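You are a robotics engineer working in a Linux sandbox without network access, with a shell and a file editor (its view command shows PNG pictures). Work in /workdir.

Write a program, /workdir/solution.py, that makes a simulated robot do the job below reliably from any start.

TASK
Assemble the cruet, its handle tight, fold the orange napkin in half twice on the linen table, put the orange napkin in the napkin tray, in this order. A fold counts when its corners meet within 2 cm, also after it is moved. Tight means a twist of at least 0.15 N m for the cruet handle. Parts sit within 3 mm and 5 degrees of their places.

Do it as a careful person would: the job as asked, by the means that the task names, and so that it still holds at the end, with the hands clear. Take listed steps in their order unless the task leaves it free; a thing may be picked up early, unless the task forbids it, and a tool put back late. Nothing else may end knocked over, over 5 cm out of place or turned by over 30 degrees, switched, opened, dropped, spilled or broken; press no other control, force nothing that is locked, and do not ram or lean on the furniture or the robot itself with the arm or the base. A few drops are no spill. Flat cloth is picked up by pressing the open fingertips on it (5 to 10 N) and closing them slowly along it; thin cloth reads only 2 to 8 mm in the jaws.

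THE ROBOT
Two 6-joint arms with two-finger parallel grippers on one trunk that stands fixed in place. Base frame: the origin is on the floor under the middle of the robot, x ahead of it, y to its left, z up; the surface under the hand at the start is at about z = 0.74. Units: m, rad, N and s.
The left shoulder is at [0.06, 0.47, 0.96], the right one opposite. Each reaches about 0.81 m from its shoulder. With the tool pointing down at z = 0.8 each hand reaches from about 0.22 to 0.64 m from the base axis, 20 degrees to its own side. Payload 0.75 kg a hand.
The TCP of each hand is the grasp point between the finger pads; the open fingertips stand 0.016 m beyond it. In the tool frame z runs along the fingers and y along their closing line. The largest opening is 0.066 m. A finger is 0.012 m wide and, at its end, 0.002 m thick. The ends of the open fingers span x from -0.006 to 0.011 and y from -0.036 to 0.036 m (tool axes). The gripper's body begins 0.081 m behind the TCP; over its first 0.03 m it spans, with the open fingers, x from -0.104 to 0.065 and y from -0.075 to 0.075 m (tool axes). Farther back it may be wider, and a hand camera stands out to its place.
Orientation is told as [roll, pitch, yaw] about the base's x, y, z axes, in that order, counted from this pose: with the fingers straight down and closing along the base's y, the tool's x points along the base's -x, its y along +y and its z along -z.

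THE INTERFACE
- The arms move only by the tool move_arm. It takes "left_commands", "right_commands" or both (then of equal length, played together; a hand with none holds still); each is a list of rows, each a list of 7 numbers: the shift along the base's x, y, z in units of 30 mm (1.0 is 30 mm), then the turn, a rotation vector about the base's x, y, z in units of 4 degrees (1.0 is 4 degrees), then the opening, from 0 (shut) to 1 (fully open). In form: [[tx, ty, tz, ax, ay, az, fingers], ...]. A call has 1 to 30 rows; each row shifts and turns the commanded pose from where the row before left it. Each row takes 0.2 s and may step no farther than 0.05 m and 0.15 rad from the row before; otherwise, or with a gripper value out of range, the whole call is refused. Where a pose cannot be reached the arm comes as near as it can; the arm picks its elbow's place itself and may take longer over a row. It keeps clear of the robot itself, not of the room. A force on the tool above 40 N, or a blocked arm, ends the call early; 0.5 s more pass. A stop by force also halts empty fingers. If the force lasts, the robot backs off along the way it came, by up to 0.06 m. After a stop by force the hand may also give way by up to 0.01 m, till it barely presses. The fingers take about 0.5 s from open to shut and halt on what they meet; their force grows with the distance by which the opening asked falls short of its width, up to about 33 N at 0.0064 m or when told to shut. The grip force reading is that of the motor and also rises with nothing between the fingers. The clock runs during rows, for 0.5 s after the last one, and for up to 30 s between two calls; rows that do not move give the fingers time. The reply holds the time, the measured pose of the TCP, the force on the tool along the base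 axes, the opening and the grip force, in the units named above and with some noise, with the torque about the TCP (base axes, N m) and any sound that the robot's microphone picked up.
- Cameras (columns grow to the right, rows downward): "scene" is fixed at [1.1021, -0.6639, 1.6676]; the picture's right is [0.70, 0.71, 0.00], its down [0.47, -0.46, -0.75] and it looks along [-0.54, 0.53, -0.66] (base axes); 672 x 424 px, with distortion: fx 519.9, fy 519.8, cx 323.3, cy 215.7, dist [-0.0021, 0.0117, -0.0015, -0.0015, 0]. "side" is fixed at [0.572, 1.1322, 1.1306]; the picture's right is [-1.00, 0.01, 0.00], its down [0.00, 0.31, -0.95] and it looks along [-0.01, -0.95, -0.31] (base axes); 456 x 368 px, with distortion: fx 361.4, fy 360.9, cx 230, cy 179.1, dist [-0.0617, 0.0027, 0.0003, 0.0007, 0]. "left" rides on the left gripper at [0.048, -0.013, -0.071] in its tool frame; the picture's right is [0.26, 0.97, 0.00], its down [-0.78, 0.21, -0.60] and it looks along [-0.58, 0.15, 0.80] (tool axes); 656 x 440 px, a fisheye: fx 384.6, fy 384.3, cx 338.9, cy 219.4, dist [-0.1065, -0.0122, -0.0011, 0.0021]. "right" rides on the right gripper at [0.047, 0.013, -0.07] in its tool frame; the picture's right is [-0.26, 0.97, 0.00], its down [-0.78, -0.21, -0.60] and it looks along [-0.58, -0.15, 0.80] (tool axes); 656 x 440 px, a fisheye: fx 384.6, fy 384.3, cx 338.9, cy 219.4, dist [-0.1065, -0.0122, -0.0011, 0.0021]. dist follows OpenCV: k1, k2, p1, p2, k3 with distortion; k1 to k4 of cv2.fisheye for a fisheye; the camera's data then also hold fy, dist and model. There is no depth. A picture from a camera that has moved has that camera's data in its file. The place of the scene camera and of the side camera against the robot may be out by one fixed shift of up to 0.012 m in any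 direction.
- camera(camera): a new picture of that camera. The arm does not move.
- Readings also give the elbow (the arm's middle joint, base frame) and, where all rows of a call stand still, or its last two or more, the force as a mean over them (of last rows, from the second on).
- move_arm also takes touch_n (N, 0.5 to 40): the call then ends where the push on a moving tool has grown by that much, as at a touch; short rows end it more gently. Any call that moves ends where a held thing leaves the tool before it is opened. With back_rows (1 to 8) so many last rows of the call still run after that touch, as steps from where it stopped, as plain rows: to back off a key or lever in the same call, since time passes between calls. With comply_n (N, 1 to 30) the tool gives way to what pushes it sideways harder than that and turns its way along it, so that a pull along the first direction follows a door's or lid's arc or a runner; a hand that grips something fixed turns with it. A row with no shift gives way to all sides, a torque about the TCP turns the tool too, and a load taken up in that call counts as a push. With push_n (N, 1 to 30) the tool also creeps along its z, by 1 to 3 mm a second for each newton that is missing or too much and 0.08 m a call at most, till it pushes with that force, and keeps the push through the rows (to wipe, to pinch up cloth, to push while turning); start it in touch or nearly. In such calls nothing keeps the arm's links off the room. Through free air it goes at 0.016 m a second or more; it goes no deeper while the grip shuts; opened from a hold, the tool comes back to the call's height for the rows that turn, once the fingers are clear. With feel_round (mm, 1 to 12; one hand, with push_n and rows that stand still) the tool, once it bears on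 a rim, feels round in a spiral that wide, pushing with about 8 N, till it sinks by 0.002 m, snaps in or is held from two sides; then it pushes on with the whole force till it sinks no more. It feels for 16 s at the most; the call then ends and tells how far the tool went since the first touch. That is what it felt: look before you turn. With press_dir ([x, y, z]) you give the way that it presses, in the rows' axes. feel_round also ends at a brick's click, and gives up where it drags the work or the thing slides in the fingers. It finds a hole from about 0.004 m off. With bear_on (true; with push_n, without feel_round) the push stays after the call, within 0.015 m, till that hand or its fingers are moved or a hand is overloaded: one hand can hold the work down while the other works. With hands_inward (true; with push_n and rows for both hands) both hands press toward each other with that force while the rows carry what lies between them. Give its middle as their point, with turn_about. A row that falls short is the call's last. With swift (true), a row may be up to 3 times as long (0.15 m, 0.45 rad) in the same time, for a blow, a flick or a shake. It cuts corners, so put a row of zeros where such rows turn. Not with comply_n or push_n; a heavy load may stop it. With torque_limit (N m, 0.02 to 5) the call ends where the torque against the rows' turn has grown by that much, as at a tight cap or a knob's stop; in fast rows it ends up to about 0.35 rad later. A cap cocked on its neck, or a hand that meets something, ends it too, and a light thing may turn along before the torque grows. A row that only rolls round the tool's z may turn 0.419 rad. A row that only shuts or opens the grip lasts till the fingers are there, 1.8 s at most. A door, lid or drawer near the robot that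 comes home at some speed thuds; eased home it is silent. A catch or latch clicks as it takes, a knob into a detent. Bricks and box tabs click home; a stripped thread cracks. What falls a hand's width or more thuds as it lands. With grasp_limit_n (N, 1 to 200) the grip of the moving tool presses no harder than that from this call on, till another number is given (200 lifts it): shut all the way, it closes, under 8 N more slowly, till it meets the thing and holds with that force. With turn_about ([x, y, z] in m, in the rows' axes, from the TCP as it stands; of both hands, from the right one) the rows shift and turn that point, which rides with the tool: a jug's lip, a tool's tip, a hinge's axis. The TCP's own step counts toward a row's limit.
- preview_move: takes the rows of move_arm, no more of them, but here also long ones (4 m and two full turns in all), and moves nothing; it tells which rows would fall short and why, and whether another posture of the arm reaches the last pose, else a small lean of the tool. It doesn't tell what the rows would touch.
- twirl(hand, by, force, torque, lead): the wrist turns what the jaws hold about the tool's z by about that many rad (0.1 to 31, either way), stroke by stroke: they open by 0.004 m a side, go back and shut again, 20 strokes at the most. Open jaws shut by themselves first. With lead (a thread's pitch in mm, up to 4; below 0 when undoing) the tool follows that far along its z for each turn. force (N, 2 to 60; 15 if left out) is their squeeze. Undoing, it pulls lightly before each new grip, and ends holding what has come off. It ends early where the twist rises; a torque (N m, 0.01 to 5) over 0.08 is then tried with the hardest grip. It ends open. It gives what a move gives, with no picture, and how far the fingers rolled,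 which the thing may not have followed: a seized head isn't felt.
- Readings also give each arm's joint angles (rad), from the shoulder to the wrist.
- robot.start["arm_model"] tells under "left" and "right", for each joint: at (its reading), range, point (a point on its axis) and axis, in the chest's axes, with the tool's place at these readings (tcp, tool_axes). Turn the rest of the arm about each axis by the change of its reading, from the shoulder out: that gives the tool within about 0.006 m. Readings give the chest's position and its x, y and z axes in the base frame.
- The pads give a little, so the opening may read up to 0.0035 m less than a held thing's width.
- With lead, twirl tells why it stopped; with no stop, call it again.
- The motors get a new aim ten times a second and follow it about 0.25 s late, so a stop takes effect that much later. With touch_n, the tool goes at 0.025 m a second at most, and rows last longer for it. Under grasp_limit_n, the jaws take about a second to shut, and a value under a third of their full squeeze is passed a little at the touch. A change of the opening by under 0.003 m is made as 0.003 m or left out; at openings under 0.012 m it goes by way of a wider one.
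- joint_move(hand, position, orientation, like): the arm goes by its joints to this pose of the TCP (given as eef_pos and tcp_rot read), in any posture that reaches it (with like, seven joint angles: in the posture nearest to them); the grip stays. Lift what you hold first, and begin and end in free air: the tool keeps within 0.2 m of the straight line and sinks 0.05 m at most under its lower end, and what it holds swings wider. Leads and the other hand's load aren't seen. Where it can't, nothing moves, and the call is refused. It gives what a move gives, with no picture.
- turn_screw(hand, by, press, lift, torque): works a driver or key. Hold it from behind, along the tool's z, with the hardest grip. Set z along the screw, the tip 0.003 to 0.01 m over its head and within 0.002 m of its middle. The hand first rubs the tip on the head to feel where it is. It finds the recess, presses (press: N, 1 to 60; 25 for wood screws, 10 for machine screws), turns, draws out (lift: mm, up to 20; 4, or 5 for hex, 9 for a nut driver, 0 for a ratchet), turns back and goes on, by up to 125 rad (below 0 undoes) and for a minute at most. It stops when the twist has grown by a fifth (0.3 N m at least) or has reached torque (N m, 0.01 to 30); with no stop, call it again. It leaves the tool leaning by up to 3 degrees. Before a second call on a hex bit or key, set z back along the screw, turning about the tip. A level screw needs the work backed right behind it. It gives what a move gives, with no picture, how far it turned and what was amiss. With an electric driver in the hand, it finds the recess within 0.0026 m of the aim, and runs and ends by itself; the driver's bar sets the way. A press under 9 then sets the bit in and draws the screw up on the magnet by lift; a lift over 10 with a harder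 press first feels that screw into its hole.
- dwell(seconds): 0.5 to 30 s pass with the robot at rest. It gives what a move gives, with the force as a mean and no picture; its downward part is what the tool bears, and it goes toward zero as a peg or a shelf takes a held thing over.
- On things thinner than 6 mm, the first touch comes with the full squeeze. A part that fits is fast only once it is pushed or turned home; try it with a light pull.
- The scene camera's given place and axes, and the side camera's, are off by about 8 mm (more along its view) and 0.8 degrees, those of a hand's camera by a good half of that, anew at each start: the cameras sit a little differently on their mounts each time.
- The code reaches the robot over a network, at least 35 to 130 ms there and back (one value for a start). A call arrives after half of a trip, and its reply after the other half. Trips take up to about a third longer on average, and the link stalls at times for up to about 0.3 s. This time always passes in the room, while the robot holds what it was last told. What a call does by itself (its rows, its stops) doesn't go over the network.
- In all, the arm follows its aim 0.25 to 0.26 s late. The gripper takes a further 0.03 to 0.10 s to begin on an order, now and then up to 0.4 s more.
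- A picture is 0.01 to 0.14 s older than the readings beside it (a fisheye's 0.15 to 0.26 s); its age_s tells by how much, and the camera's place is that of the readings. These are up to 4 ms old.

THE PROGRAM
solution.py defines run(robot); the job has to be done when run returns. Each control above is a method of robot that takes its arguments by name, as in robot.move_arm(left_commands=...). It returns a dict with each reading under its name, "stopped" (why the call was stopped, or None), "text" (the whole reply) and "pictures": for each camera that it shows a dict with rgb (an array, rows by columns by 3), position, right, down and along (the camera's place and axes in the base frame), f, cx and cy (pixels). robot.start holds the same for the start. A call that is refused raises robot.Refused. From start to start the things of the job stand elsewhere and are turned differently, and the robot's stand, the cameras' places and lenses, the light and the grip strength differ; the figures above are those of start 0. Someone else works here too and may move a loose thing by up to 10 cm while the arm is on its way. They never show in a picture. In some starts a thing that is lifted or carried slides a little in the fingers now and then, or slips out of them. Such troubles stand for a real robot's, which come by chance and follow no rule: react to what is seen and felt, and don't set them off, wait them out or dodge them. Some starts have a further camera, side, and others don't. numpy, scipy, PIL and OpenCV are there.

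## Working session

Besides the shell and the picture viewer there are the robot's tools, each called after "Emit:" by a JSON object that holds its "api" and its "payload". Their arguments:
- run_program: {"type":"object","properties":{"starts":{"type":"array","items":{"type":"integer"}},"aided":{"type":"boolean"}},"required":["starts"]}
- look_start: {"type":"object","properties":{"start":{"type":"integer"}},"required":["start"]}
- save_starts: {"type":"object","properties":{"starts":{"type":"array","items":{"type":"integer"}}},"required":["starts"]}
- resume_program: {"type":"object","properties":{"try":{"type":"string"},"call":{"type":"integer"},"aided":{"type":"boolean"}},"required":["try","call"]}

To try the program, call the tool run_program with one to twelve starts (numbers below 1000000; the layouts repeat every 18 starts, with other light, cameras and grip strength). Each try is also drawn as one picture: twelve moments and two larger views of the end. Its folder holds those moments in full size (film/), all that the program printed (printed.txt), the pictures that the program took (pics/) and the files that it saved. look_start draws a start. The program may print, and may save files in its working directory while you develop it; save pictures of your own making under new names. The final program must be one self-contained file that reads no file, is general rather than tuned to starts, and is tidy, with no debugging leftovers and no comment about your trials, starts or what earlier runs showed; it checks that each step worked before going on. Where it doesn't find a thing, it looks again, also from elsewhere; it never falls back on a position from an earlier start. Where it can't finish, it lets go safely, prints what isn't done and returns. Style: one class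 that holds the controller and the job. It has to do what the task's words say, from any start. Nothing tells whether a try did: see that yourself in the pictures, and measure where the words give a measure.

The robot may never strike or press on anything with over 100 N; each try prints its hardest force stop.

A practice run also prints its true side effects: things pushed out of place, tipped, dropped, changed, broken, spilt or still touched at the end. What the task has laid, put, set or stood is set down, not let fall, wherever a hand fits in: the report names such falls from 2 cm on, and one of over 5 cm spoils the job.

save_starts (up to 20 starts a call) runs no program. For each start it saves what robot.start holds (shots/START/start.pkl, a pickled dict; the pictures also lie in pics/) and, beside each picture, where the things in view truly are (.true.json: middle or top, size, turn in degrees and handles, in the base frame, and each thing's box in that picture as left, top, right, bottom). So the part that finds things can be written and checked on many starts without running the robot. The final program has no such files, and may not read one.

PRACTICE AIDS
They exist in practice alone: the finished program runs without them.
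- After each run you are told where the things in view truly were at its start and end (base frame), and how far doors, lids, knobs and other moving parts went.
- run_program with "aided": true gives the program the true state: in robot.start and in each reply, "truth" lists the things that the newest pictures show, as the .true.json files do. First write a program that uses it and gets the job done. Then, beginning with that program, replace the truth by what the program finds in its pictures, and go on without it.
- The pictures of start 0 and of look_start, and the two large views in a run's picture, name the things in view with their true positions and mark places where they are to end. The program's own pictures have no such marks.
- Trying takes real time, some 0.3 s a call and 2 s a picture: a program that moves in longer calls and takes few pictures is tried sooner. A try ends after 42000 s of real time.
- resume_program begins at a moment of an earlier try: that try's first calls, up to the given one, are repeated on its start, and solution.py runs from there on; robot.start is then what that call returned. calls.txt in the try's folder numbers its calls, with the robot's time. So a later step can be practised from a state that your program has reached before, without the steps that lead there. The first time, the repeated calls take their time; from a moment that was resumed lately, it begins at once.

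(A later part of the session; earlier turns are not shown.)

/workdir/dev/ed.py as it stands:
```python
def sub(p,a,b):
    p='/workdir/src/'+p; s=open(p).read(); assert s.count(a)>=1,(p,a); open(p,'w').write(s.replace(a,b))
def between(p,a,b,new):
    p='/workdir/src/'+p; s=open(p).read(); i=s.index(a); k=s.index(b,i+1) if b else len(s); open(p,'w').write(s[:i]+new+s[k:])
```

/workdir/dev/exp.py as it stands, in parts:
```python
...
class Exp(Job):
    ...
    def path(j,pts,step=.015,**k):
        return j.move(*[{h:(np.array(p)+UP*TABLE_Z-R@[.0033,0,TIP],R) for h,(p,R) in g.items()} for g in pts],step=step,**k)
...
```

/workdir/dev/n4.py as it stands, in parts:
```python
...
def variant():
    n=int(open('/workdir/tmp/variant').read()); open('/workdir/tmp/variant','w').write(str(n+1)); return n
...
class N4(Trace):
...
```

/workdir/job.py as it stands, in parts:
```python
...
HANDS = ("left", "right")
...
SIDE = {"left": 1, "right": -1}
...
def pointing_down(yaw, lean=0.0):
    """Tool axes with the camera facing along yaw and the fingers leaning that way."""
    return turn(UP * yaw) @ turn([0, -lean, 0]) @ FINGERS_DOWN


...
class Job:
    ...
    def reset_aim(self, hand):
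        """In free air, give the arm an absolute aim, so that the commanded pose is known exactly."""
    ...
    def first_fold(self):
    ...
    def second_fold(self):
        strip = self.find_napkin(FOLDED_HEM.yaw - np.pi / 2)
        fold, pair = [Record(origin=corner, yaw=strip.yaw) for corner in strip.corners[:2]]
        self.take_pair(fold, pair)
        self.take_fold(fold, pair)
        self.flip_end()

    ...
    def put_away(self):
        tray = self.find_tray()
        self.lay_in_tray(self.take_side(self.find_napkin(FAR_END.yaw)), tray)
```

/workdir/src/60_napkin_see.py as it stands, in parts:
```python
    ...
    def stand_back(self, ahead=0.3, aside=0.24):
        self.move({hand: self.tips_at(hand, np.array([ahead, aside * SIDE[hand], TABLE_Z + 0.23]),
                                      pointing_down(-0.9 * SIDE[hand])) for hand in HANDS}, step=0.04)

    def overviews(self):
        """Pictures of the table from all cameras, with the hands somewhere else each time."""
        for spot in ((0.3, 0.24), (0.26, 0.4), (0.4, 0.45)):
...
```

```bash
cd /workdir && cat src/20_geom.py
```

```text
def turn(vector):
    return cv2.Rodrigues(np.asarray(vector, float))[0]


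def turn_vector(matrix):
    return Rotation.from_matrix(matrix).as_rotvec()


def norm(vector):
    return np.linalg.norm(vector, axis=-1)


def unit(vector):
    return vector / (norm(vector)[..., None] + 1e-12)


def at_height(point, z):
    return np.array([point[0], point[1], z])


def heading(vector):
    return np.arctan2(vector[1], vector[0])


def bearing(yaw):
    return np.array([np.cos(yaw), np.sin(yaw), 0.0])


def pointing_down(yaw, lean=0.0):
    """Tool axes with the camera facing along yaw and the fingers leaning that way."""
    return turn(UP * yaw) @ turn([0, -lean, 0]) @ FINGERS_DOWN


def pitched(hand, yaw, pitch, lean=0.0, spin=0.0):
    """Tool axes that close along yaw, with the fingers pitched that way and leaning toward the other hand.

    The camera faces the other hand too, unless the tool is spun about the fingers."""
    return turn(-pitch * bearing(yaw + np.pi / 2)) @ pointing_down(yaw - SIDE[hand] * np.pi / 2, lean) @ turn(spin * UP)


def upper_side(tool):
    """The way from the lower finger to the upper one."""
    return tool[:, 1] * np.sign(tool[2, 1])


def off(frame, ahead, left=0.0, height=CLOTH_Z - TABLE_Z):
    """The point so far ahead and to the left of a frame's origin, at a height over the table."""
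    return at_height(frame.origin + turn(UP * frame.yaw) @ [ahead, left, 0], TABLE_Z + height)


def viewpoint(target, height, yaw, back):
    """A tool pose at a height over the table from which the hand's camera sees a target."""
    return at_height(target - back * bearing(yaw), TABLE_Z + height), pointing_down(yaw)


def forward(chain, angles):
    """TCP, tool axes, joint axes and joint points at these joint angles."""
    spin, shift, axes, points = np.eye(3), np.zeros(3), [], []
    for axis, point, angle in zip(chain.axes, chain.points, angles - chain.rest):
        axes.append(spin @ axis)
        points.append(spin @ point + shift)
        step = turn(axis * angle)
        shift, spin = shift + spin @ (point - step @ point), spin @ step
    return spin @ chain.tcp + shift, spin @ chain.tool, np.array(axes), np.array(points)


def overreach(chain, pose, stretch):
    """By how much a pose takes the wrist beyond a share of the arm's length."""
    shoulder, elbow, wrist = chain.points[[1, 2, 4]]
    way = pose[0] + pose[1] @ chain.tool.T @ (wrist - chain.tcp) - shoulder
    return unit(way) * max(0.0, norm(way) - stretch * (norm(elbow - shoulder) + norm(wrist - elbow)))


def inverse(chain, pose, angles):
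    """The joint angles near the given ones that bring the tool to a pose, or as near as the arm reaches."""
    pose = pose[0] - overreach(chain, pose, 0.993), pose[1]
    for _ in range(30):
        tcp, tool, axes, points = forward(chain, angles)
        error = np.r_[pose[0] - tcp, turn_vector(pose[1] @ tool.T)]
        if np.abs(error).max() < 1e-6:
            break
        slope = np.c_[np.cross(axes, tcp - points), axes].T
        step = np.linalg.solve(slope.T @ slope + 1e-5 * np.eye(6), slope.T @ error)
        angles = angles + step / max(1.0, np.abs(step).max() / 0.3)
    return angles


def with_errors(chain, errors):
    """A chain with offsets of its six joints, a shift of its tool at rest and a tilt of its base."""
    bent = Record(**{**vars(chain), "rest": chain.rest - errors[:6]})
    tilt = turn([*errors[9:11], 0])
    shift = chain.tcp + errors[6:9] - tilt @ forward(bent, chain.rest)[0]
    return Record(rest=bent.rest, points=chain.points @ tilt.T + shift, axes=chain.axes @ tilt.T,
                  tcp=tilt @ chain.tcp + shift, tool=tilt @ chain.tool)


def joint_lead(chain, angles, senses):
    """How far each joint's aim has to lie beyond an angle that it approaches in the given sense."""
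    tcp, tool, axes, points = forward(chain, angles)

    def lever(mass):
        return (np.cross(mass - points, -UP) * axes).sum(1)

    load = (lever(tcp + tool @ [0.005, 0, -0.107]) + lever(points[4]) * [0, 0.33, 0.33, 0, 0, 0]
            + lever(points[2]) * [0, 1.24, 0, 0, 0, 0])
    return senses * (FRICTION + FRICTION_BY_LEVER * np.abs(load)) - SAG * load


def between(start, end, count):
    """Evenly spaced poses from just after start up to end."""
    spin = turn_vector(end[1] @ start[1].T)
    return [(start[0] + (end[0] - start[0]) * t, turn(spin * t) @ start[1]) for t in np.arange(1, count + 1) / count]


def project(view, points):
    """Pixels of points in space."""
    x, y, z = np.moveaxis((np.asarray(points) - view.place) @ view.axes, -1, 0)
    k = view.dist
    if view.fisheye:
        r = np.hypot(x, y) + 1e-12
        angle = np.minimum(np.arctan2(r, z), 1.4)
        gain = angle * np.polyval([k[3], k[2], k[1], k[0], 1], angle ** 2) / r
        return np.stack([x * gain, y * gain], -1) * view.focal + view.centre
    x, y = x / np.maximum(z, 1e-3), y / np.maximum(z, 1e-3)
    r2 = np.minimum(x * x + y * y, 2.0)
    gain = np.polyval([k[4], k[1], k[0], 1], r2)
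    return np.stack([x * gain + 2 * k[2] * x * y + k[3] * (r2 + 2 * x * x),
                     y * gain + 2 * k[3] * x * y + k[2] * (r2 + 2 * y * y)], -1) * view.focal + view.centre


def sample(image, pixels):
    """Image values at pixels; zero outside."""
    grid = np.clip(pixels, -9, 9999).astype(np.float32).reshape(-1, pixels.shape[-2], 2)
    return cv2.remap(image, grid, None, cv2.INTER_LINEAR).reshape(pixels.shape[:-1] + image.shape[2:])


def level_grid(centre, half, step):
    """Points of a level square, rows along x and columns along y."""
    ticks = np.arange(-half, half + step / 2, step)
    return np.stack(np.meshgrid(ticks, ticks, [0.0], indexing="ij"), -1)[:, :, 0] + centre


def unhidden(points, eye, solids):
    """Which points an eye above them sees past upright tubes."""
    slope = (eye - points)[:, :2] / np.maximum((eye - points)[:, 2:], 1e-4)
    seen = np.ones(len(points), bool)
    for x, y, inner, outer, z0, z1 in solids:
        low, high = np.maximum(z0 - points[:, 2], 0), z1 - points[:, 2]
        entry = points[:, :2] + slope * low[:, None] - (x, y)
        run = slope * (high - low)[:, None]
        nearest = norm(entry + run * np.clip(-(entry * run).sum(1) / (norm(run) ** 2 + 1e-14), 0, 1)[:, None])
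        farthest = np.maximum(norm(entry), norm(entry + run))
        seen &= ~((high > low + 1e-4) & (nearest < outer - 1e-4) & (farthest > inner + 1e-4))
    return seen


def outline(shape, eye):
    """Points, tangents and rim flags of the edges that a shape shows to an eye, all in the shape's frame."""
    rows = []
    for index, (x, y, r, z) in enumerate(shape.circles):
        a = np.linspace(0, 2 * np.pi, int(np.clip(r * 3500, 24, 100)), endpoint=False)
        rows.append(np.c_[x + r * np.cos(a), y + r * np.sin(a), z + 0 * a,
                          -np.sin(a), np.cos(a), 0 * a, 0 * a + (index < shape.rims)])
    for x, y, _, r, z0, z1 in shape.solids:
        toward = eye[:2] - (x, y)
        for side in (-1, 1):
            a = np.arctan2(toward[1], toward[0]) + side * np.arccos(min(1.0, r / (norm(toward) + 1e-9)))
            heights = np.arange(z0 + 0.002, z1 - 0.001, 0.002) if norm(toward) > 1.3 * r else []
            rows += [[(x + r * np.cos(a), y + r * np.sin(a), z, 0, 0, 1, 0)] for z in heights]
    rows = np.vstack(rows)
    rows = rows[unhidden(rows[:, :3], eye, shape.solids)]
    return rows[:, :3], rows[:, 3:6], rows[:, 6] > 0


def edge_normals(view, points, tangents):
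    pixels = project(view, points)
    along = unit(project(view, points + 1e-4 * unit(tangents)) - pixels)
    return pixels, np.stack([-along[..., 1], along[..., 0]], -1)


def find_edges(image, pixels, normals, reach, weights=None):
    """Offset along each normal to the best edge within reach, and its strength.

    Where a row of weights isn't zero, only a fall of that mix of colours counts as an edge."""
    steps = np.arange(-reach - 1, reach + 1.01, 0.5)
    profile = sample(image, pixels[:, None] + normals[:, None] * steps[:, None])
    change = profile[:, 2:] - profile[:, :-2]
    strength = norm(change)
    if weights is not None:
        fall = np.maximum(-(change * weights[:, None]).sum(2), 0)
        strength = np.where(weights.any(1)[:, None], fall, strength)
    before, here, after = strength[:, :-2], strength[:, 1:-1], strength[:, 2:]
    merit = (here >= after) * (here > before) * np.sqrt(here) * np.exp(-0.5 * (steps[2:-2] / (0.8 * reach)) ** 2)
    best = np.arange(len(pixels)), merit.argmax(1)
    fine = 0.25 * (before[best] - after[best]) / (before[best] - 2 * here[best] + after[best] - 1e-6)
    return steps[2:-2][best[1]] + np.clip(fine, -0.5, 0.5), here[best] * (merit[best] > 0)


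def fit_shape(view, shape, pose, spread, slack, others=(), prior=None):
    """Lay a shape's edges on the picture's, which lie within slack (m) of them.

    spread: how far its place (3) and turn (3) may be from the prior."""
    place, axes = pose
    prior = prior or pose
    stiffness = np.diag(1 / np.square(spread))
    support, count = 0.0, 0
    scale = view.focal[0] / norm(place + axes @ shape.circles[0, [0, 1, 3]] - view.place)
    grain = max(1.0, 0.0004 * scale)
    for reach in np.round(np.geomspace(max(4.0, slack * scale / grain), 2.0, 5)):
        local, tangents, rim = outline(shape, (view.place - place) @ axes)
        points = place + local @ axes.T
        pixels, normals = edge_normals(view, points, tangents @ axes.T)
        seen = (sample(view.free, pixels) > 0.99) & unhidden(points, view.place, others)
        count = seen.sum()
        if count < 15:
            return Record(place=place, axes=axes, support=0.0, count=count)
        local, pixels, normals = local[seen], pixels[seen], normals[seen]
        offsets, strength = find_edges(view.image, pixels, normals * grain, reach, rim[seen, None] * BRASS)
        targets, normals = pixels + normals * grain * offsets[:, None], normals / grain
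        trust = np.clip((strength - 4) / 8, 0, 1) * np.where(rim[seen], max(1.0, reach / 2), 1.0)
        for _ in range(3):
            arms = local @ axes.T
            pixels = project(view, place + arms)
            miss = ((pixels - targets) * normals).sum(1)
            slope = np.stack([((project(view, place + arms + 1e-5 * e) - pixels) * normals).sum(1) / 1e-5
                              for e in np.eye(3)], 1)
            slope = np.c_[slope, np.cross(arms, slope)]
            weight = trust / (1 + (4 * miss / reach) ** 2) / (0.5 * reach) ** 2
            drift = np.r_[place - prior[0], turn_vector(axes @ prior[1].T)]
            step = -np.linalg.solve(slope.T @ (slope * weight[:, None]) + stiffness,
                                    slope.T @ (weight * miss) + stiffness @ drift)
            place, axes = place + step[:3], turn(step[3:]) @ axes
        support = float(np.mean((np.abs(miss) < 1.2) * np.minimum(trust, 1)))
    return Record(place=place, axes=axes, support=support, count=count)


def circle_score(view, grid, radius, width):
    """How well a circle about each point of a level grid lies on edges of the picture."""
    step = grid[1, 0, 0] - grid[0, 0, 0]
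    pixels = project(view, grid)
    flat = cv2.GaussianBlur(sample(view.image, pixels), (0, 0), 0.7)
    gx, gy = np.gradient(flat, axis=(0, 1))
    field = ((gx + 1j * gy) ** 2).sum(2)
    field *= cv2.erode(sample(view.free, pixels), np.ones((3, 3))) / (np.abs(field) + 60)
    spots = level_grid(np.zeros(3), step * np.ceil((radius + 3 * width) / step), step) @ [1, 1j, 0]
    band = np.exp(-0.5 * ((np.abs(spots) - radius) / width) ** 2)
    kernel = band / band.sum() * np.exp(2j * np.angle(spots))
    return sum(cv2.filter2D(np.ascontiguousarray(part(field)), -1, np.ascontiguousarray(part(kernel)),
                            borderType=cv2.BORDER_CONSTANT) for part in (np.real, np.imag))


def peaks(score, count):
    """Indices of the highest local maxima of a map."""
    rows, columns = np.nonzero((score >= cv2.dilate(score, np.ones((7, 7)))) & (score > 0))
    order = np.argsort(-score[rows, columns])[:count]
    return list(zip(rows[order], columns[order]))


def coloured(rgb, colour):
    """Which pixels are of the named colour."""
    hsv = cv2.cvtColor(rgb.reshape(1, -1, 3).astype(np.float32) / 255, cv2.COLOR_RGB2HSV).reshape(rgb.shape)
    hue, saturation, value = np.moveaxis(hsv, -1, 0)
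    hue = (hue + 60) % 360 - 60
    return {"gold": (hue > 25) & (hue < 65) & (saturation > 0.35),
            "green": (hue > 70) & (hue < 180) & (saturation > 0.25),
            "brown": (hue > -25) & (hue < 36) & (saturation > 0.15) & (value < 0.85),
            "black": value < 0.4,
            "chrome": saturation * value < 0.25,
            "white": (saturation < 0.35) & (value > 0.35)}[colour]


def cloth_votes(view, grid):
    """For each point of a grid: 1 where the view shows orange cloth, -1 where it shows wood, else 0."""
    pixels = project(view, grid)
    rgb = sample(cv2.GaussianBlur(view.rgb, (0, 0), 0.8), pixels)
    hue, saturation, value = np.moveaxis(cv2.cvtColor(rgb / 255, cv2.COLOR_RGB2HSV), -1, 0)
    hue = (hue + 60) % 360 - 60
    exposure = rgb[..., 0] / max(222.0, np.percentile(view.rgb[..., 0], 99.5))
    limit = np.interp(exposure, [0.3, 0.55, 0.9, 0.96, 1.0], [20, 22.5, 27, 29.5, 35])
    cloth = (hue > 3) & (hue < limit) & (saturation > 0.42) & (value > 0.2)
    wood = (hue >= limit) & (hue < 70) & (value > 0.2)
    return (cloth.astype(np.float32) - wood) * (sample(view.free, pixels) > 0.99)


def largest_patch(mask):
    """The largest connected patch of a mask, with its holes filled."""
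    mask = cv2.morphologyEx(mask.astype(np.uint8), cv2.MORPH_CLOSE, np.ones((3, 3)))
    mask = cv2.morphologyEx(mask, cv2.MORPH_OPEN, np.ones((3, 3)))
    contours = cv2.findContours(mask, cv2.RETR_EXTERNAL, cv2.CHAIN_APPROX_NONE)[0]
    patch = np.zeros_like(mask)
    if contours:
        cv2.drawContours(patch, [max(contours, key=cv2.contourArea)], 0, 1, -1)
    return patch


def cloth_corner(view, near, inward, radius):
    """The cloth's corner within radius of near, where two edges leave in about the two inward directions, or None."""
    grid = level_grid(near, radius + 0.06, 0.001)
    patch = largest_patch(cloth_votes(view, grid) > 0)
    open_view = cv2.erode(sample(view.free, project(view, grid)), np.ones((7, 7)), borderValue=0) > 0.99
    rim = grid[(cv2.morphologyEx(patch, cv2.MORPH_GRADIENT, np.ones((3, 3))) > 0) & open_view][:, :2]
    close = rim[norm(rim - near[:2]) < radius]
    if len(close) < 20:
        return None
    ways = np.array(inward)[:, :2]
    corner = close[(close @ ways.sum(0)).argmin()]
    for band in (0.35, 0.15, 0.1):
        normals, levels = [], []
        for index, way in enumerate(ways):
            along, across = (rim - corner) @ way, (rim - corner) @ [-way[1], way[0]]
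            edge = rim[(along > 0.004) & (along < 0.06) & (np.abs(across) < 0.002 + band * along)]
            if len(edge) < 12:
                return None
            if np.ptp(edge @ way) > 0.025:
                line = np.linalg.svd(edge - edge.mean(0), full_matrices=False)[2][0]
                ways[index] = line * np.sign(line @ way)
            normals.append(np.array([-way[1], way[0]]))
            levels.append(normals[-1] @ edge.mean(0))
        if abs(ways[0] @ ways[1]) > 0.5:
            return None
        corner = np.linalg.solve(normals, levels)
    return at_height(corner, near[2])


def cloth_slopes(view, grid):
    """On a grid, vectors up to 1 long that point from wood into cloth where the view shows the two meet."""
    votes = cloth_votes(view, grid)
    cloth, wood = [cv2.GaussianBlur(np.float32(votes * sign > 0), (0, 0), 2) for sign in (1, -1)]
    return unit(np.stack(np.gradient(cloth - wood), -1)) * 4 * (cloth * wood)[..., None]


def fit_edges(views, frame, path, radius, swing):
    """Shift and turn a frame until a path in it has the cloth on its left and wood on its right; None if it hasn't."""
    step, best, path = 0.0015, NO_MATCH, np.array(path)
    runs = [np.linspace(start, end, int(norm(end - start) / 0.005) + 1)[1:-1] for start, end in zip(path, path[1:])]
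    points = np.vstack(runs)
    normals = np.vstack([np.tile(unit(run[1] - run[0]) @ [[0, 1], [-1, 0]], (len(run), 1)) for run in runs])
    grid = level_grid(at_height(frame.origin, CLOTH_Z), step * np.ceil((radius + norm(path).max()) / step + 2), step)
    slopes = sum(cloth_slopes(view, grid) * (0.3 / (0.1 + norm(grid - view.place)))[..., None] for view in views)
    shifts = level_grid(np.zeros(3), step * round(radius / step), step)
    for yaw in frame.yaw + np.linspace(-swing, swing, 41):
        spin = turn(UP * yaw)[:2, :2]
        cells = np.round(points @ spin.T / step).astype(int) + (len(grid) - len(shifts)) // 2
        merits = np.mean([slopes[x:x + len(shifts), y:y + len(shifts)] @ normal
                          for (x, y), normal in zip(cells, normals @ spin.T)], 0) - 0.3 * norm(shifts)
        if merits.max() > best.merit:
            best = Record(merit=merits.max(), yaw=yaw, origin=frame.origin + shifts.reshape(-1, 3)[merits.argmax()])
    return best if best.merit > 0.25 else None


def inward_ways(corners, index):
    return unit(corners[[index - 1, (index + 1) % 4]] - corners[index])


def cloth_outline(views, facing):
    """The cloth's points, area, turn and corners (near left, near right, far right, far left), or None."""
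    grid = level_grid(np.array([0.5, 0.05, CLOTH_Z]), 0.45, 0.002)
    votes = sum(cloth_votes(view, grid) / norm(grid - view.place) ** 3 for view in views)
    points = grid[largest_patch(votes > 0) > 0]
    if len(points) < 2000:
        return None
    yaw = nearest_quarter(np.radians(cv2.minAreaRect(np.float32(points[:, :2] * 1000))[2]), facing)
    diagonals = np.array([[-1, 1, 0], [-1, -1, 0], [1, -1, 0], [1, 1, 0]]) @ turn(UP * yaw).T
    return Record(points=points, area=len(points) * 0.002 ** 2, yaw=yaw, corners=points[(points @ diagonals.T).argmax(0)],
                  size=np.ptp(points @ turn(UP * yaw), axis=0)[:2])


def nearest_quarter(yaw, facing):
    """Of a square's four directions, the one nearest to facing."""
    return facing + (yaw - facing + np.pi / 4) % (np.pi / 2) - np.pi / 4


def square_rim(views, near):
    """The middle and turn of the napkin tray's rim, found by its four sides within 0.17 m of near, or None."""
    step, best = 0.002, NO_MATCH
    half = round(RIM / 2 / step)
    for yaw in np.radians(np.arange(45, 135, 2)):
        grid = level_grid(np.zeros(3), RIM / 2 + 0.17, step) @ turn(UP * yaw).T + near
        pixels = [project(view, grid) for view in views]
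        lights = [np.log(sample(view.image, at).sum(-1) + 30) for view, at in zip(views, pixels)]
        shown = [sample(view.free, at) > 0.99 for view, at in zip(views, pixels)]
        sides = []
        for axis, window in enumerate(((2 * half - 20, 3), (3, 2 * half - 20))):
            edges = sum(np.minimum(np.abs(np.gradient(light, axis=axis)) / 0.04, 1) * seen
                        for light, seen in zip(lights, shown)) / np.maximum(sum(shown), 1)
            sides += [np.roll(cv2.blur(edges, window), shift, axis) for shift in (-half, half)]
        merits = (np.prod(sides, 0).clip(0) ** 0.25)[half:-half, half:-half]
        if merits.max() > best.merit:
            best = Record(merit=merits.max(), yaw=yaw, origin=grid[half:-half, half:-half].reshape(-1, 3)[merits.argmax()])
    return best if best.merit > 0.3 else None
```

```bash
cd /workdir && cat tmp/whole.py; echo ------; cat dev/n4.py; echo ------; cat dev/tr.py; echo -----; cat tmp/s.sh tmp/o.sh rep.sh build.sh
```

```text
import sys; sys.path[:0]=['/workdir/dev']
from n4 import *
def run(robot):
    j=N4(robot); j.survey(); j.save('survey')
    try: j.assemble_cruet()
    except Unfinished as e: print('FAIL',e); j.rise('right',.1)
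    j.save('cruet')
    try: j.first_fold(); j.second_fold(); j.put_away()
    except Unfinished as e: print('FAIL',e)
------
"""tracing on top of the napkin pipeline"""
from tr import *
import os,job
del Exp.tips
def variant():
    n=int(open('/workdir/tmp/variant').read()); open('/workdir/tmp/variant','w').write(str(n+1)); return n
def i(v): return str(np.round(np.array(v)*1e3).astype(int).tolist()).replace(', ',',')
def rel(f,p): return (p-at_height(f.origin,0))@turn(UP*f.yaw)
_fit=job.fit_edges
class N4(Trace):
    grips={}; stage=0; limit=.035; busy=('orange napkin',)
    def __init__(j,robot,state=None):
        super().__init__(robot,state)
        for h in HANDS: j.arms[h].ranges=np.array([[-3.054,3.054],[-1.815,1.2217],[.035,3.107],[-3.054,3.054],[-1.83,2.199],[-3.054,3.054]])
        def fit(views,frame,path,*a):
            r=_fit(views,frame,path,*a); C=j.T(False)[0]
            if not r: print(f'[{j.robot.n}] NO FIT',i(rel(frame,C))); return r
            K=np.array(path)[1:-1]; Q=rel(r,C)
            print(f'[{j.robot.n}] fit {r.merit:.2f} moved',i(rel(frame,r.origin)[:2]),i(r.yaw-frame.yaw),'true',*[f'{k}'+i(Q[k,:2]-p) for p in K for k in range(4) if norm(Q[k]-[*p,0])<.03]); j.frame=r
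            return r
        job.fit_edges=fit
    def watch(j):
        j.busy=tuple(set(j.busy)|{'orange napkin'}); super().watch()
    def T(j,new=True):
        if new: j.robot.camera(camera='scene')
        t=j.robot.true('orange napkin')
        return (np.array(t['own_corners'])-UP*.74,t['top_z']-.74) if t else (np.zeros((4,3)),0)
    def W(j): return 'w'+i([j.width(h)*10 for h in HANDS])
    def state(j,l,yaw=None,new=True):
        C,top=j.T(new); M=turn(UP*(j.frame.yaw if yaw is None else yaw))[:,:2]
        pairs=((0,3),(1,2)) if j.stage<2 else ((3,2),(0,2),(1,2),(0,3),(0,1),(3,1)); g=max(norm(C[a]-C[b]) for a,b in pairs)
        print(f'[{j.robot.n}] ##',l,*[f'{a}-{b}'+i((C[a]-C[b])@M) for a,b in pairs[:3]],'z',i(C[:,2]),'gap',i(g),'top',i(top))
        return g
    def C(j,l,*cams):
        j.pics(*cams); C,top=j.T(); print(f'[{j.robot.n}]',l,i(C),j.W(),*[h[0]+i(j.tips(h)-UP*.74) for h in HANDS]); return C+UP*.74
    def held_at(j,hand,new=False):
        C=j.T(new)[0]+UP*.74; return hand[0]+' '+' '.join(f'{k}'+i((C[k]-j.tips(hand))@j.pose(hand)[1]) for k in range(4) if norm(C[k]-j.tips(hand))<.07 and C[k,2]>.746)
    def find_napkin(j,*a,**k):
        n=super().find_napkin(*a,**k); C=j.T(False)[0]
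        print(f'[{j.robot.n}] found',i(n.corners[:,:2]),'size',i(n.size),'yaw',round(n.yaw,2),'fill',round(n.area/n.size.prod(),2),'err',i([e for e in (norm((C-c)[:,:2]).min() for c in n.corners) if e<.06])); return n
    def find_tray(j):
        t=super().find_tray(); T=j.robot.true('napkin tray'); print(f'[{j.robot.n}] tray',round(t.merit,2),i(t.origin),round(np.degrees(t.yaw)),T and (i(T['centre']),T['yaw'])); return t
    def check_hold(j,hands):
        print(f'[{j.robot.n}] hold',j.W(),*[j.held_at(h,k==0) for k,h in enumerate(hands)]); super().check_hold(hands)
    def shut_on_lower_finger(j,h,corner,style):
        C=j.T(False)[0]; Q=rel(corner,C)
        print(f'[{j.robot.n}] margin',i(j.grips[h].margin),'moved',i(rel(corner,j.frame.origin)[1]),'tip',i(rel(corner,j.tips(h)-UP*.74-(j.width(h)/2+.002)*upper_side(j.pose(h)[1]))),*[f'{k}'+i(Q[k]) for k in range(4) if norm(Q[k])<.07]); return super().shut_on_lower_finger(h,corner,style)
    def take_fold(j,*a):
        j.args=a; j.save('pair'); super().take_fold(*a)
    def take_hem(j,hem):
        j.hem=hem; j.save('take'); return super().take_hem(hem)
    def hang(j):
        j.save('two'); super().hang(); print('span',i(j.span),j.W(),j.held_at('left',True),j.held_at('right')); j.save('hang')
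    def drop_flaps(j,poses,*a):
        j.T(); print(f'[{j.robot.n}] drop',j.W(),*[j.held_at(h)+' at'+i(rel(j.frame,j.tips(h))-UP*.74) for h in poses],i(rel(j.frame,j.T(False)[0])[1:3]) if j.stage==1 else ''); super().drop_flaps(poses,*a)
    def lay_folded(j,*a):
        r=super().lay_folded(*a); j.stage=1; j.state('fold1'); j.save('fold1'); return r
    def flip_end(j,*a):
        j.args=a; j.save('held2'); r=super().flip_end(*a); j.stage=2; j.state(f'fold2 span {j.span:.3f}'); j.save('fold2'); return r
    def top_view(j):
        c=j.robot.true('orange napkin')['centre']; j.set_opening(HANDS,.066,1)
        j.move({'left':j.holding('left',np.array([c[0]-.06,c[1]+.07,.92]),pointing_down(-.9)),'right':j.holding('right',np.array([.3,-.24,.97]),pointing_down(.9))},step=.04); j.pics('left'); print('TOP',j.robot.n)
    def scoop(j,*a):
        super().scoop(*a)
        if j.stage==2: j.state('held3',new=False)
    def lay_in_tray(j,*a):
        j.state('held4'); j.args=a; j.save('held4')
        super().lay_in_tray(*a); j.move({'left':viewpoint(at_height(a[1].origin,TABLE_Z),.2,0,.06)}); j.pics('left'); j.state('tray',0); print(j.robot.true('napkin tray')['centre'],i(np.array(j.robot.true('orange napkin')['corners'])-a[1].origin))
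------
"""Exp with a trace of the job's steps (out.txt) and of true movements of things"""
from exp import *
import job,traceback,time
FULL=dict(column='cruet column',handle='cruet handle',mustard='mustard pot',oregano='oregano pot',pepper='pepper pot',salt='salt pot',stand='cruet stand')
def mm(v): return '('+' '.join(f'{x*1000:.1f}' for x in v)+')'
def short(x):
    if isinstance(x,(bool,np.bool_,str,int)) or x is None: return str(x)[:70]
    if isinstance(x,(float,np.floating)): return f'{x:.3f}'
    if isinstance(x,np.ndarray) and x.shape==(3,): return mm(x)
    if isinstance(x,Record) and hasattr(x,'support'): return f'fit{mm(x.place)} s{x.support:.2f} n{x.count} c{getattr(x,"colour",0):.2f}'
    return ''
class Trace(Exp):
    last={}; depth=0
    def rel(s,n):
        a,b=s.robot.true(FULL[n]),s.robot.true(FULL['stand'])
        if not(a and b): return ''
        f=lambda t:at_height(t['centre'],t['foot_top_z'][0])
        return f"true{mm(f(a)-f(b)-turn(UP*np.radians(b['yaw']+90))@PARTS[n].seat)} tilt{a['tilt']}"
    def watch(s):
        for t in s.robot.truth or []:
            if 'centre' in t:
                c=np.array(t['centre']); o=s.last.get(t['name'])
                if o is None or norm(c-o[0])>.012 or abs(t.get('tilt',0)-o[1])>4:
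                    if o is not None and (t['name'] not in s.busy or abs(t.get('tilt',0)-o[1])>4): print(f'  !! [{s.robot.n}]',t['name'],mm(o[0]),'->',mm(c),t.get('yaw'),'tilt',t.get('tilt'))
                    s.last[t['name']]=c,t.get('tilt',0)
    busy=()
    def play(s,*a,**k):
        r=super().play(*a,**k)
        extra=[x for x in s.reading['text'].split('\n') if not x.startswith(('left_','right_','chest','t:','left joints allow','right joints allow','stop'))]
        if r or extra: print(f'  ** [{s.robot.n}]',(r or '')[:110],*extra)
        s.watch(); return r
    def look(s,c):
        v=super().look(c); s.watch(); return v
    def search_part(s,*a):
        s.lastfit=super().search_part(*a); return s.lastfit
def traced(name,extra=None,save=False):
    def f(s,*a,**k):
        n0=s.robot.n
        if save: s.save(f'{name}{n0}')
        if name=='insert': s.busy=(FULL[a[0]],)
        r=getattr(super(Trace,s),name)(*a,**k)
        if name=='sits': s.busy=()
        print(f'[{n0}-{s.robot.n}]',name,*filter(None,map(short,a)),'->',short(r),extra(s,*a) if extra else ''); return r
    setattr(Trace,name,f)
traced('pick',lambda s,n:f'w{s.width("right")} {short(s.lastfit)}'); traced('insert',lambda s,n:mm(s.held_pose()[0]-s.seat(n))); traced('put_back'); traced('wiggle'); traced('take_stock')
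traced('sight_held',lambda s,v,n:f'held{mm(s.held[0])} pitch{np.degrees(s.held[1][0,2]):.1f} seen{mm(s.held_pose()[0]-s.seat(n))} {s.rel(n)}')
traced('sits',lambda s,n:f'seen{mm(s.places[n]-s.seat(n))} {s.rel(n)}')
traced('twist'); traced('tighten',lambda s:(s.look('right') and 0,s.rel('handle'),[(t['centre'],t['yaw']) for t in map(s.robot.true,('cruet handle','cruet stand')) if t]),save=True)
traced('fit_part',save=True)
-----
#!/bin/bash
# very short report
cd /workdir; for r in "$@"; do for d in runs/${r}*; do echo "== $d" $(grep SAVED $d/out.txt | grep -v "fit_part\|tighten" | awk '{print $2"@"$4}'); grep "##\|FAIL\|\*\*\|!!\|False\|NO FIT\|Error" $d/out.txt | grep -v "!!.*orange\|bread\|torque grew\|held3\|${SKIP:-zzzz}" | sed "s/\.0\b//g;s/ hand out of reach, approached as far as the arm can/ OOR/;s/out of reach, approached as far as the arm can/OOR/" | cut -c1-130; done; done
#!/bin/bash
cd /workdir; for r in "$@"; do for d in runs/${r}*; do echo "== $d" $(grep SAVED $d/out.txt | awk '{print $2"@"$4}'); cat $d/out.txt | sed 's/np.float64//g;s/F\[[^]]*\] //g;s/\.0\b//g' | grep -v "!!.*orange\|bread\|^SAVED\|^calib 1\|^calib 0.9" | grep -v "${SKIP:-zzzz}" | sed "s/ hand out of reach, approached as far as the arm can/ OOR/;s/out of reach, approached as far as the arm can/OOR/" | cut -c1-150; done; done
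#!/bin/bash
# rep.sh RUN : short report
cd /workdir; for d in runs/$1*; do echo == $d; grep -v 'SAVED\|sight_held.*True\|fit_part\|insert.*True\|pick.*True\|sits.*True\|^calib 1.0\|torque grew' $d/out.txt | grep -v "^  File\|^    \|^Traceback" | cut -c1-170 | head -${2:-14} | awk '/twist/{printf "%s ",$4; next}{print}'; done
#!/bin/bash
cd /workdir; cat src/*.py > job.py; python3 -c "import ast;ast.parse(open('job.py').read())"
python3 dev/lint.py
```

```bash
cd /workdir && cat dev/exp.py; ls dev tmp | head -150 | tr '\n' ' '; echo; tmp/o.sh 122_start11 | tail -40
```

```text
"""dev helpers for experiments"""
import sys; sys.path[:0]=['/workdir/dev','/workdir']
from rec import Rec
import pickle,glob
from job import *
np.set_printoptions(precision=3,suppress=True,linewidth=200)
def leaning(hand,p,closing,lean):
    """closing: yaw of closing line (0 = along y); lean about the closing line, + = fingers point along +x of that yaw"""
    return turn(UP*closing)@turn([0,-lean,0])@FINGERS_DOWN
class Exp(Job):
    def __init__(s,robot,state=None):
        sys.stdout=open('out.txt','w',buffering=1)
        if state and robot.start['t']>0:
            s.robot=Rec(robot); d=pickle.load(open(glob.glob('/workdir/runs/'+state+'.pkl')[0],'rb')); s.robot.n=d.pop('n'); vars(s).update(d)
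        else: super().__init__(Rec(robot))
    def save(s,tag):
        pickle.dump(dict({k:v for k,v in vars(s).items() if k not in('robot','sightings') and not callable(v)},n=s.robot.n,sightings=[]),open(f'{tag}.pkl','wb')); print('SAVED',tag,'call',s.robot.n)
    def calibrate_arms(s):
        r=super().calibrate_arms(); print('calib',r,*[np.degrees(a.read.rest-a.true.rest).round(1) for a in s.arms.values()],[(v.camera[0],len(n)) for v,n,_ in s.sightings]); return r
    def sh(s,l,hands=HANDS):
        r=s.reading
        print(f'[{s.robot.n}]',l,'t',r['t'],r['stopped'] or '',*[f"{h[0].upper()} {s.pose(h)[0]} F{r[h+'_wrist_force']} w{r[h+'_grip_width']} g{r[h+'_grasp_force']}" for h in hands],
              *[x for x in r['text'].split('\n') if not x.startswith(('left_','right_','chest','t:','left joints allow','right joints allow','stopped'))])
    def pics(s,*cams):
        for c in cams: s.robot.camera(camera=c)
    def nap(s,l=''):
        s.robot.camera(camera='scene'); t=s.robot.true('orange napkin')
        print('   napkin',l,(np.array(t['own_corners'])*1000-[0,0,740]).round().astype(int).tolist(),{k:v for k,v in t.items() if k not in('name','box','corners','own_corners','centre')})
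        return np.array(t['own_corners'])
    def pinch0(j,goals,w=.04,n=7):
        H=list(goals)
        def at(z): return {h:(at_height(p,TABLE_Z+z)-R[:,2]*TIP,R) for h,(p,R) in goals.items()}
        for h in H: j.arms[h].opening=w
        j.move(at(.12),at(.04)); j.move(at(.006),step=.008)
        j.stay(H,8,push_n=n); j.sh('push',H); j.pics(*H)
        rows=[[0]*6+[x/OPENING] for x in np.linspace(w,0,8)]+[[0]*7]*2
        j.reading=j.robot.move_arm(push_n=n,**{h+'_commands':rows for h in H})
        for h in H: j.arms[h].opening=0; j.arms[h].aim=j.read_pose(h)
        j.sh('shut',H); j.pics(*H)
    def tips(j,goals,step=.015):
        j.move({h:(np.array(p)+UP*TABLE_Z-R@[.0033,0,TIP],R) for h,(p,R) in goals.items()},step=step)
    def pinch1(j,goals,w=.044,n=7,shift=None,k=5):
        H=list(goals)
        for h in H: j.arms[h].opening=w
        j.tips({h:(at_height(p,.06),R) for h,(p,R) in goals.items()},.035); j.tips({h:(at_height(p,.005),R) for h,(p,R) in goals.items()},.01)
        j.stay(H,6,push_n=n); j.sh('push',H); j.pics(*H)
        rows={h+'_commands':[[*((shift or {}).get(h,np.zeros(3))/k/.03),0,0,0,x/OPENING] for x in np.linspace(w,0,k+1)[1:]]+[[0]*7]*2 for h in H}
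        j.reading=j.robot.move_arm(push_n=n,**rows)
        for h in H: j.arms[h].opening=0; j.arms[h].aim=j.read_pose(h)
        j.sh('shut',H); j.pics(*H)
    def path(j,pts,step=.015,**k):
        return j.move(*[{h:(np.array(p)+UP*TABLE_Z-R@[.0033,0,TIP],R) for h,(p,R) in g.items()} for g in pts],step=step,**k)
    def tip(j,h):
        p,R=j.pose(h); return p+R@[.0033,0,TIP]-UP*TABLE_Z
    def spin(j,c,r=.1,a0=0,a1=np.pi/2,c1=None):
        c1=c if c1 is None else c1
        def at(a,z):
            g={}
            for h in HANDS:
                p=c+(c1-c)*(a-a0)/(a1-a0)+SIDE[h]*r*bearing(a+np.pi/2); d=p-[.06,.47*SIDE[h],0]
                g[h]=(p+UP*z,pointing_down(heading(d),np.arcsin(max(.15,(norm(d)-.56)/.216))))
            return g
        for h in HANDS: j.arms[h].opening=.012
        j.path([at(a0,.06)],.03); j.path([at(a0,.006)],.01); j.stay(HANDS,6,push_n=4); j.sh('push'); z={h:j.tip(h)[2] for h in HANDS}
        for k in range(2):
            A=a0+(a1-a0)*(k+np.arange(1,7)/6)/2
            j.path([{h:(p+UP*z[h],R) for h,(p,R) in at(a,0).items()} for a in A],.008,push_n=4); j.sh('spin'); j.nap()
        j.path([at(a1,.08)],.02); j.pics('left','right'); j.nap()
dev: __pycache__ ba.py ba2.py ba3.py bench.py dry.py ed.py exp.py flip.py geo.py hang.py kin.py lint.py n2.py n3.py n4.py n5.py n6.py nap.py off.py rec.py tr.py views.py  tmp: 10_v121.py 70_old.py 70_scoopflip.py 70_v105.py 70_v115.py 70_v117.py 70_v121.py __pycache__ a.png add.py an1.py an2.py an3.py an4.py an5.py an6.py an7.py an8.py an8b.py an9.py b.png b1.py b2.py b3.py b4.py b5.py ba.pkl both.sh c1.py c2.py col.npz crop.py d1.py d2.py d3.py d4.py e.py e1.py ev.py hands.py hd.py jaws.py job_old.py last.py lastl.py m.png m1.png m2.png m3.png m4.png many.py mm.py mounts.pkl n4_old.py o.sh p.py patch.py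 pick.py pk.py r1.py s.sh s085.py s086.py s089.py s091.py s_0.png salt.py salt2.py sc0.png sc1.png sc2.png st.py stiff.py t1.py t2.py t3.pkl t3.py t4.py t5.py t_reach.py t_rim.py tips.py two.sh v1.py variant whole.py zc.py zz.py 
[246] found [[366,196],[284,-148],[622,-222],[698,116]] size [357,359] yaw -0.24 fill 0.96 err [5,2,4,4]
[252] hold w[20,150] l 
[256] fit 1.08 moved [3,-10] -50 true 1[-1,4]
[259] margin 29 moved 0 tip [29,27,15] 1[11,-5,23]
[260] hold w[20,17] r 1[24,14,-25]
[267] fit 1.04 moved [-10,-48] 275 true 0[3,2]
[270] margin 21 moved 0 tip [25,-26,4] 0[12,5,23]
[271] hold w[17,14] l 0[21,0,-32]
[276] hold w[14,14] l 0[11,1,-31] r 1[23,13,-29]
span 307 w[14,14] l 0[11,2,-32] r 1[25,13,-28]
[284] fit 0.39 moved [9,-23] 37 true 3[1,0] 2[2,2]
[288] fit 0.58 moved [0,-2] -37 true 3[3,1] 2[2,2]
[290] drop w[14,14] r 1[29,5,-25] at[32,-156,15] l 0[11,1,-31] at[22,146,11] 
[293] ## fold1 0-3[-16,-18] 1-2[9,-13] z [2,1,1,1] gap 24 top 15
[297] found [[426,118],[342,-36],[632,-212],[736,-70]] size [390,185] yaw -0.57 fill 0.9 err [8,4]
[299] fit 1.16 moved [-4,6] 0 true
[305] hold w[20,398] l 
[309] fit 0.89 moved [-21,-3] -25 true 0[10,0] 3[-2,16]
[312] margin 26 moved 0 tip [27,26,16] 0[20,-5,20] 3[-2,16,1]
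[313] hold w[20,17] r 0[26,9,-20]
[316] drop w[20,17] l  at[18,124,37] [[350,22,1],[347,18,1]]
[320] fit 1.12 moved [-11,-13] 175 true
[323] margin 27 moved 0 tip [22,-27,4]
[324] hold w[27,17] l 
[326] hold w[20,17] l  r 0[20,10,-21]
[331] fit 0.87 moved [18,12] -42 true 1[0,7] 2[-2,5]
[335] fit 1.15 moved [-2,6] 24 true 1[-2,4] 2[-4,2]
[337] drop w[20,17] r 0[22,5,-22] at[-16,33,14] l  at[-20,128,8] [[1,-2,1],[0,-3,1]]
[340] ## fold2 span 0.100 3-2[-89,150] 0-2[-2,-1] 1-2[2,1] z [3,1,1,6] gap 175 top 30
[343] tray 0.85 [491,320,770] 89 ('[495,320,755]', -90)
[347] found [[396,98],[318,-68],[482,-126],[550,30]] size [194,190] yaw -0.4 fill 0.89 err [0]
[354] hold w[401,82] r 
[355] ## held3 3-2[-63,161] 0-2[-2,-1] 1-2[3,2] z [3,1,1,3] gap 173 top 30
[360] margin 27 moved -10 tip [31,-85,5]
[361] hold w[37,82] l 3[31,1,-18]
[363] drop w[37,82] r 3[4,-10,19] at[-102,154,31] 
[367] ## held4 3-2[-76,167] 0-2[0,19] 1-2[2,1] z [4,1,1,22] gap 185 top 42
[370] drop w[48,503] l 3[24,-2,-20] at[-119,477,16] 
[375] ## tray 3-2[-109,155] 0-2[-4,20] 1-2[1,4] z [9,6,6,11] gap 190 top 33
[0.495, 0.32, 0.755] [[82,-82,-24],[98,94,-24],[-81,111,-15],[-94,-61,-24]]
```

```bash
cd /workdir
python3 - <<'E'
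import sys; sys.path[:0]=['dev']
from ed import *
sub('60_napkin_see.py','''pointing_down(-0.9 * SIDE[hand])) for hand in HANDS}, step=0.04)
''','''pointing_down(-0.9 * SIDE[hand])) for hand in HANDS}, step=0.04)
        for hand in HANDS:
            self.reset_aim(hand)
''')
E
./build.sh; echo 0 > tmp/variant
cat > solution.py <<'E'
import sys; sys.path[:0]=['/workdir/dev']
from n4 import *
def run(robot):
    j=N4(robot,'122_start%d/cruet'%[12,11,15][variant()])
    try: j.first_fold(); j.second_fold(); j.put_away()
    except Unfinished as e: print('FAIL',e)
E
ls runs | grep ^122
```

```text
122_start11
122_start12
122_start15
122_start16
122_start2
122_start4
```

Emit:
{"api": "resume_program", "payload": {"try": "122_start12", "call": 214, "aided": true}}

```text
start 12: the program ran to its end; ended at 638 s after 164 calls; force stops 0; side effects: none; picture: runs/123_start12/film.png
truly, at the start (base frame, m): salt pot middle [0.355, -0.272, 0.775], turned -90.0 degrees; pepper pot middle [0.355, -0.342, 0.775], turned -90.0 degrees; oregano pot middle [0.433, -0.45, 0.775], turned -90.0 degrees; mustard pot middle [0.352, -0.418, 0.775], turned -90.0 degrees; cruet column middle [0.5, -0.45, 0.771], turned -90.0 degrees; cruet handle middle [0.55, -0.42, 0.764], turned -90.0 degrees; orange napkin middle [0.491, -0.001, 0.741], its own corners [[0.323, 0.186, 0.741], [0.307, -0.169, 0.741], [0.658, -0.184, 0.741], [0.674, 0.162, 0.741]], 98% lying open; linen table top [0.545, -0.02, 0.74], turned -90.0 degrees; napkin tray top [0.445, 0.32, 0.745], turned -90.0 degrees; cruet tray middle [0.445, -0.36, 0.746], turned -90.0 degrees; cruet stand middle [0.489, -0.324, 0.783], turned -90.0 degrees; napkin tray middle [0.445, 0.32, 0.755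], turned -90.0 degrees
truly, at the end (base frame, m): salt pot middle [0.52, -0.363, 0.787], turned -154.0 degrees; pepper pot middle [0.525, -0.296, 0.787], turned -114.0 degrees; oregano pot middle [0.459, -0.292, 0.787], turned -106.0 degrees; mustard pot middle [0.454, -0.359, 0.787], turned -69.0 degrees; cruet column middle [0.489, -0.327, 0.783], turned -102.0 degrees; cruet handle middle [0.489, -0.327, 0.831], turned -62.0 degrees; orange napkin middle [0.445, 0.336, 0.748], its own corners [[0.517, 0.241, 0.746], [0.53, 0.254, 0.746], [0.527, 0.248, 0.746], [0.514, 0.241, 0.747]], 26% lying open; linen table top [0.545, -0.02, 0.74], turned -90.0 degrees; napkin tray top [0.445, 0.32, 0.745], turned -90.0 degrees; napkin tray middle [0.445, 0.32, 0.755], turned -90.0 degrees; cruet tray middle [0.445, -0.36, 0.746], turned -90.0 degrees; cruet stand middle [0.489, -0.327, 0.783], turned -94.0 degrees
```

Emit:
{"api": "resume_program", "payload": {"try": "122_start11", "call": 224, "aided": true}}

```text
start 11: the program ran to its end; ended at 671 s after 161 calls; force stops 0; side effects: none; picture: runs/124_start11/film.png
truly, at the start (base frame, m): salt pot middle [0.405, -0.272, 0.775], turned -90.0 degrees; pepper pot middle [0.405, -0.342, 0.775], turned -90.0 degrees; oregano pot middle [0.483, -0.45, 0.775], turned -90.0 degrees; mustard pot middle [0.402, -0.418, 0.775], turned -90.0 degrees; cruet column middle [0.55, -0.45, 0.771], turned -90.0 degrees; cruet handle middle [0.6, -0.42, 0.764], turned -90.0 degrees; orange napkin middle [0.471, -0.011, 0.741], its own corners [[0.311, 0.183, 0.741], [0.28, -0.171, 0.741], [0.63, -0.201, 0.741], [0.661, 0.145, 0.741]], 98% lying open; linen table top [0.595, -0.02, 0.74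], turned -90.0 degrees; napkin tray top [0.495, 0.32, 0.745], turned -90.0 degrees; cruet tray middle [0.495, -0.36, 0.746], turned -90.0 degrees; cruet stand middle [0.539, -0.324, 0.783], turned -90.0 degrees; napkin tray middle [0.495, 0.32, 0.755], turned -90.0 degrees
truly, at the end (base frame, m): salt pot middle [0.57, -0.364, 0.787], turned -152.0 degrees; pepper pot middle [0.573, -0.298, 0.787], turned -112.0 degrees; oregano pot middle [0.507, -0.295, 0.787], turned -107.0 degrees; mustard pot middle [0.504, -0.362, 0.787], turned -64.0 degrees; cruet column middle [0.538, -0.329, 0.783], turned -97.0 degrees; cruet handle middle [0.539, -0.33, 0.831], turned -62.0 degrees; orange napkin middle [0.49, 0.337, 0.748], its own corners [[0.573, 0.255, 0.749], [0.579, 0.254, 0.746], [0.573, 0.248, 0.746], [0.565, 0.251, 0.749]], 26% lying open; linen table top [0.595, -0.02, 0.74], turned -90.0 degrees; napkin tray top [0.495, 0.32, 0.745], turned -90.0 degrees; napkin tray middle [0.495, 0.32, 0.755], turned -90.0 degrees; cruet tray middle [0.496, -0.361, 0.746], turned -90.0 degrees; cruet stand middle [0.539, -0.33, 0.783], turned -92.0 degrees
```

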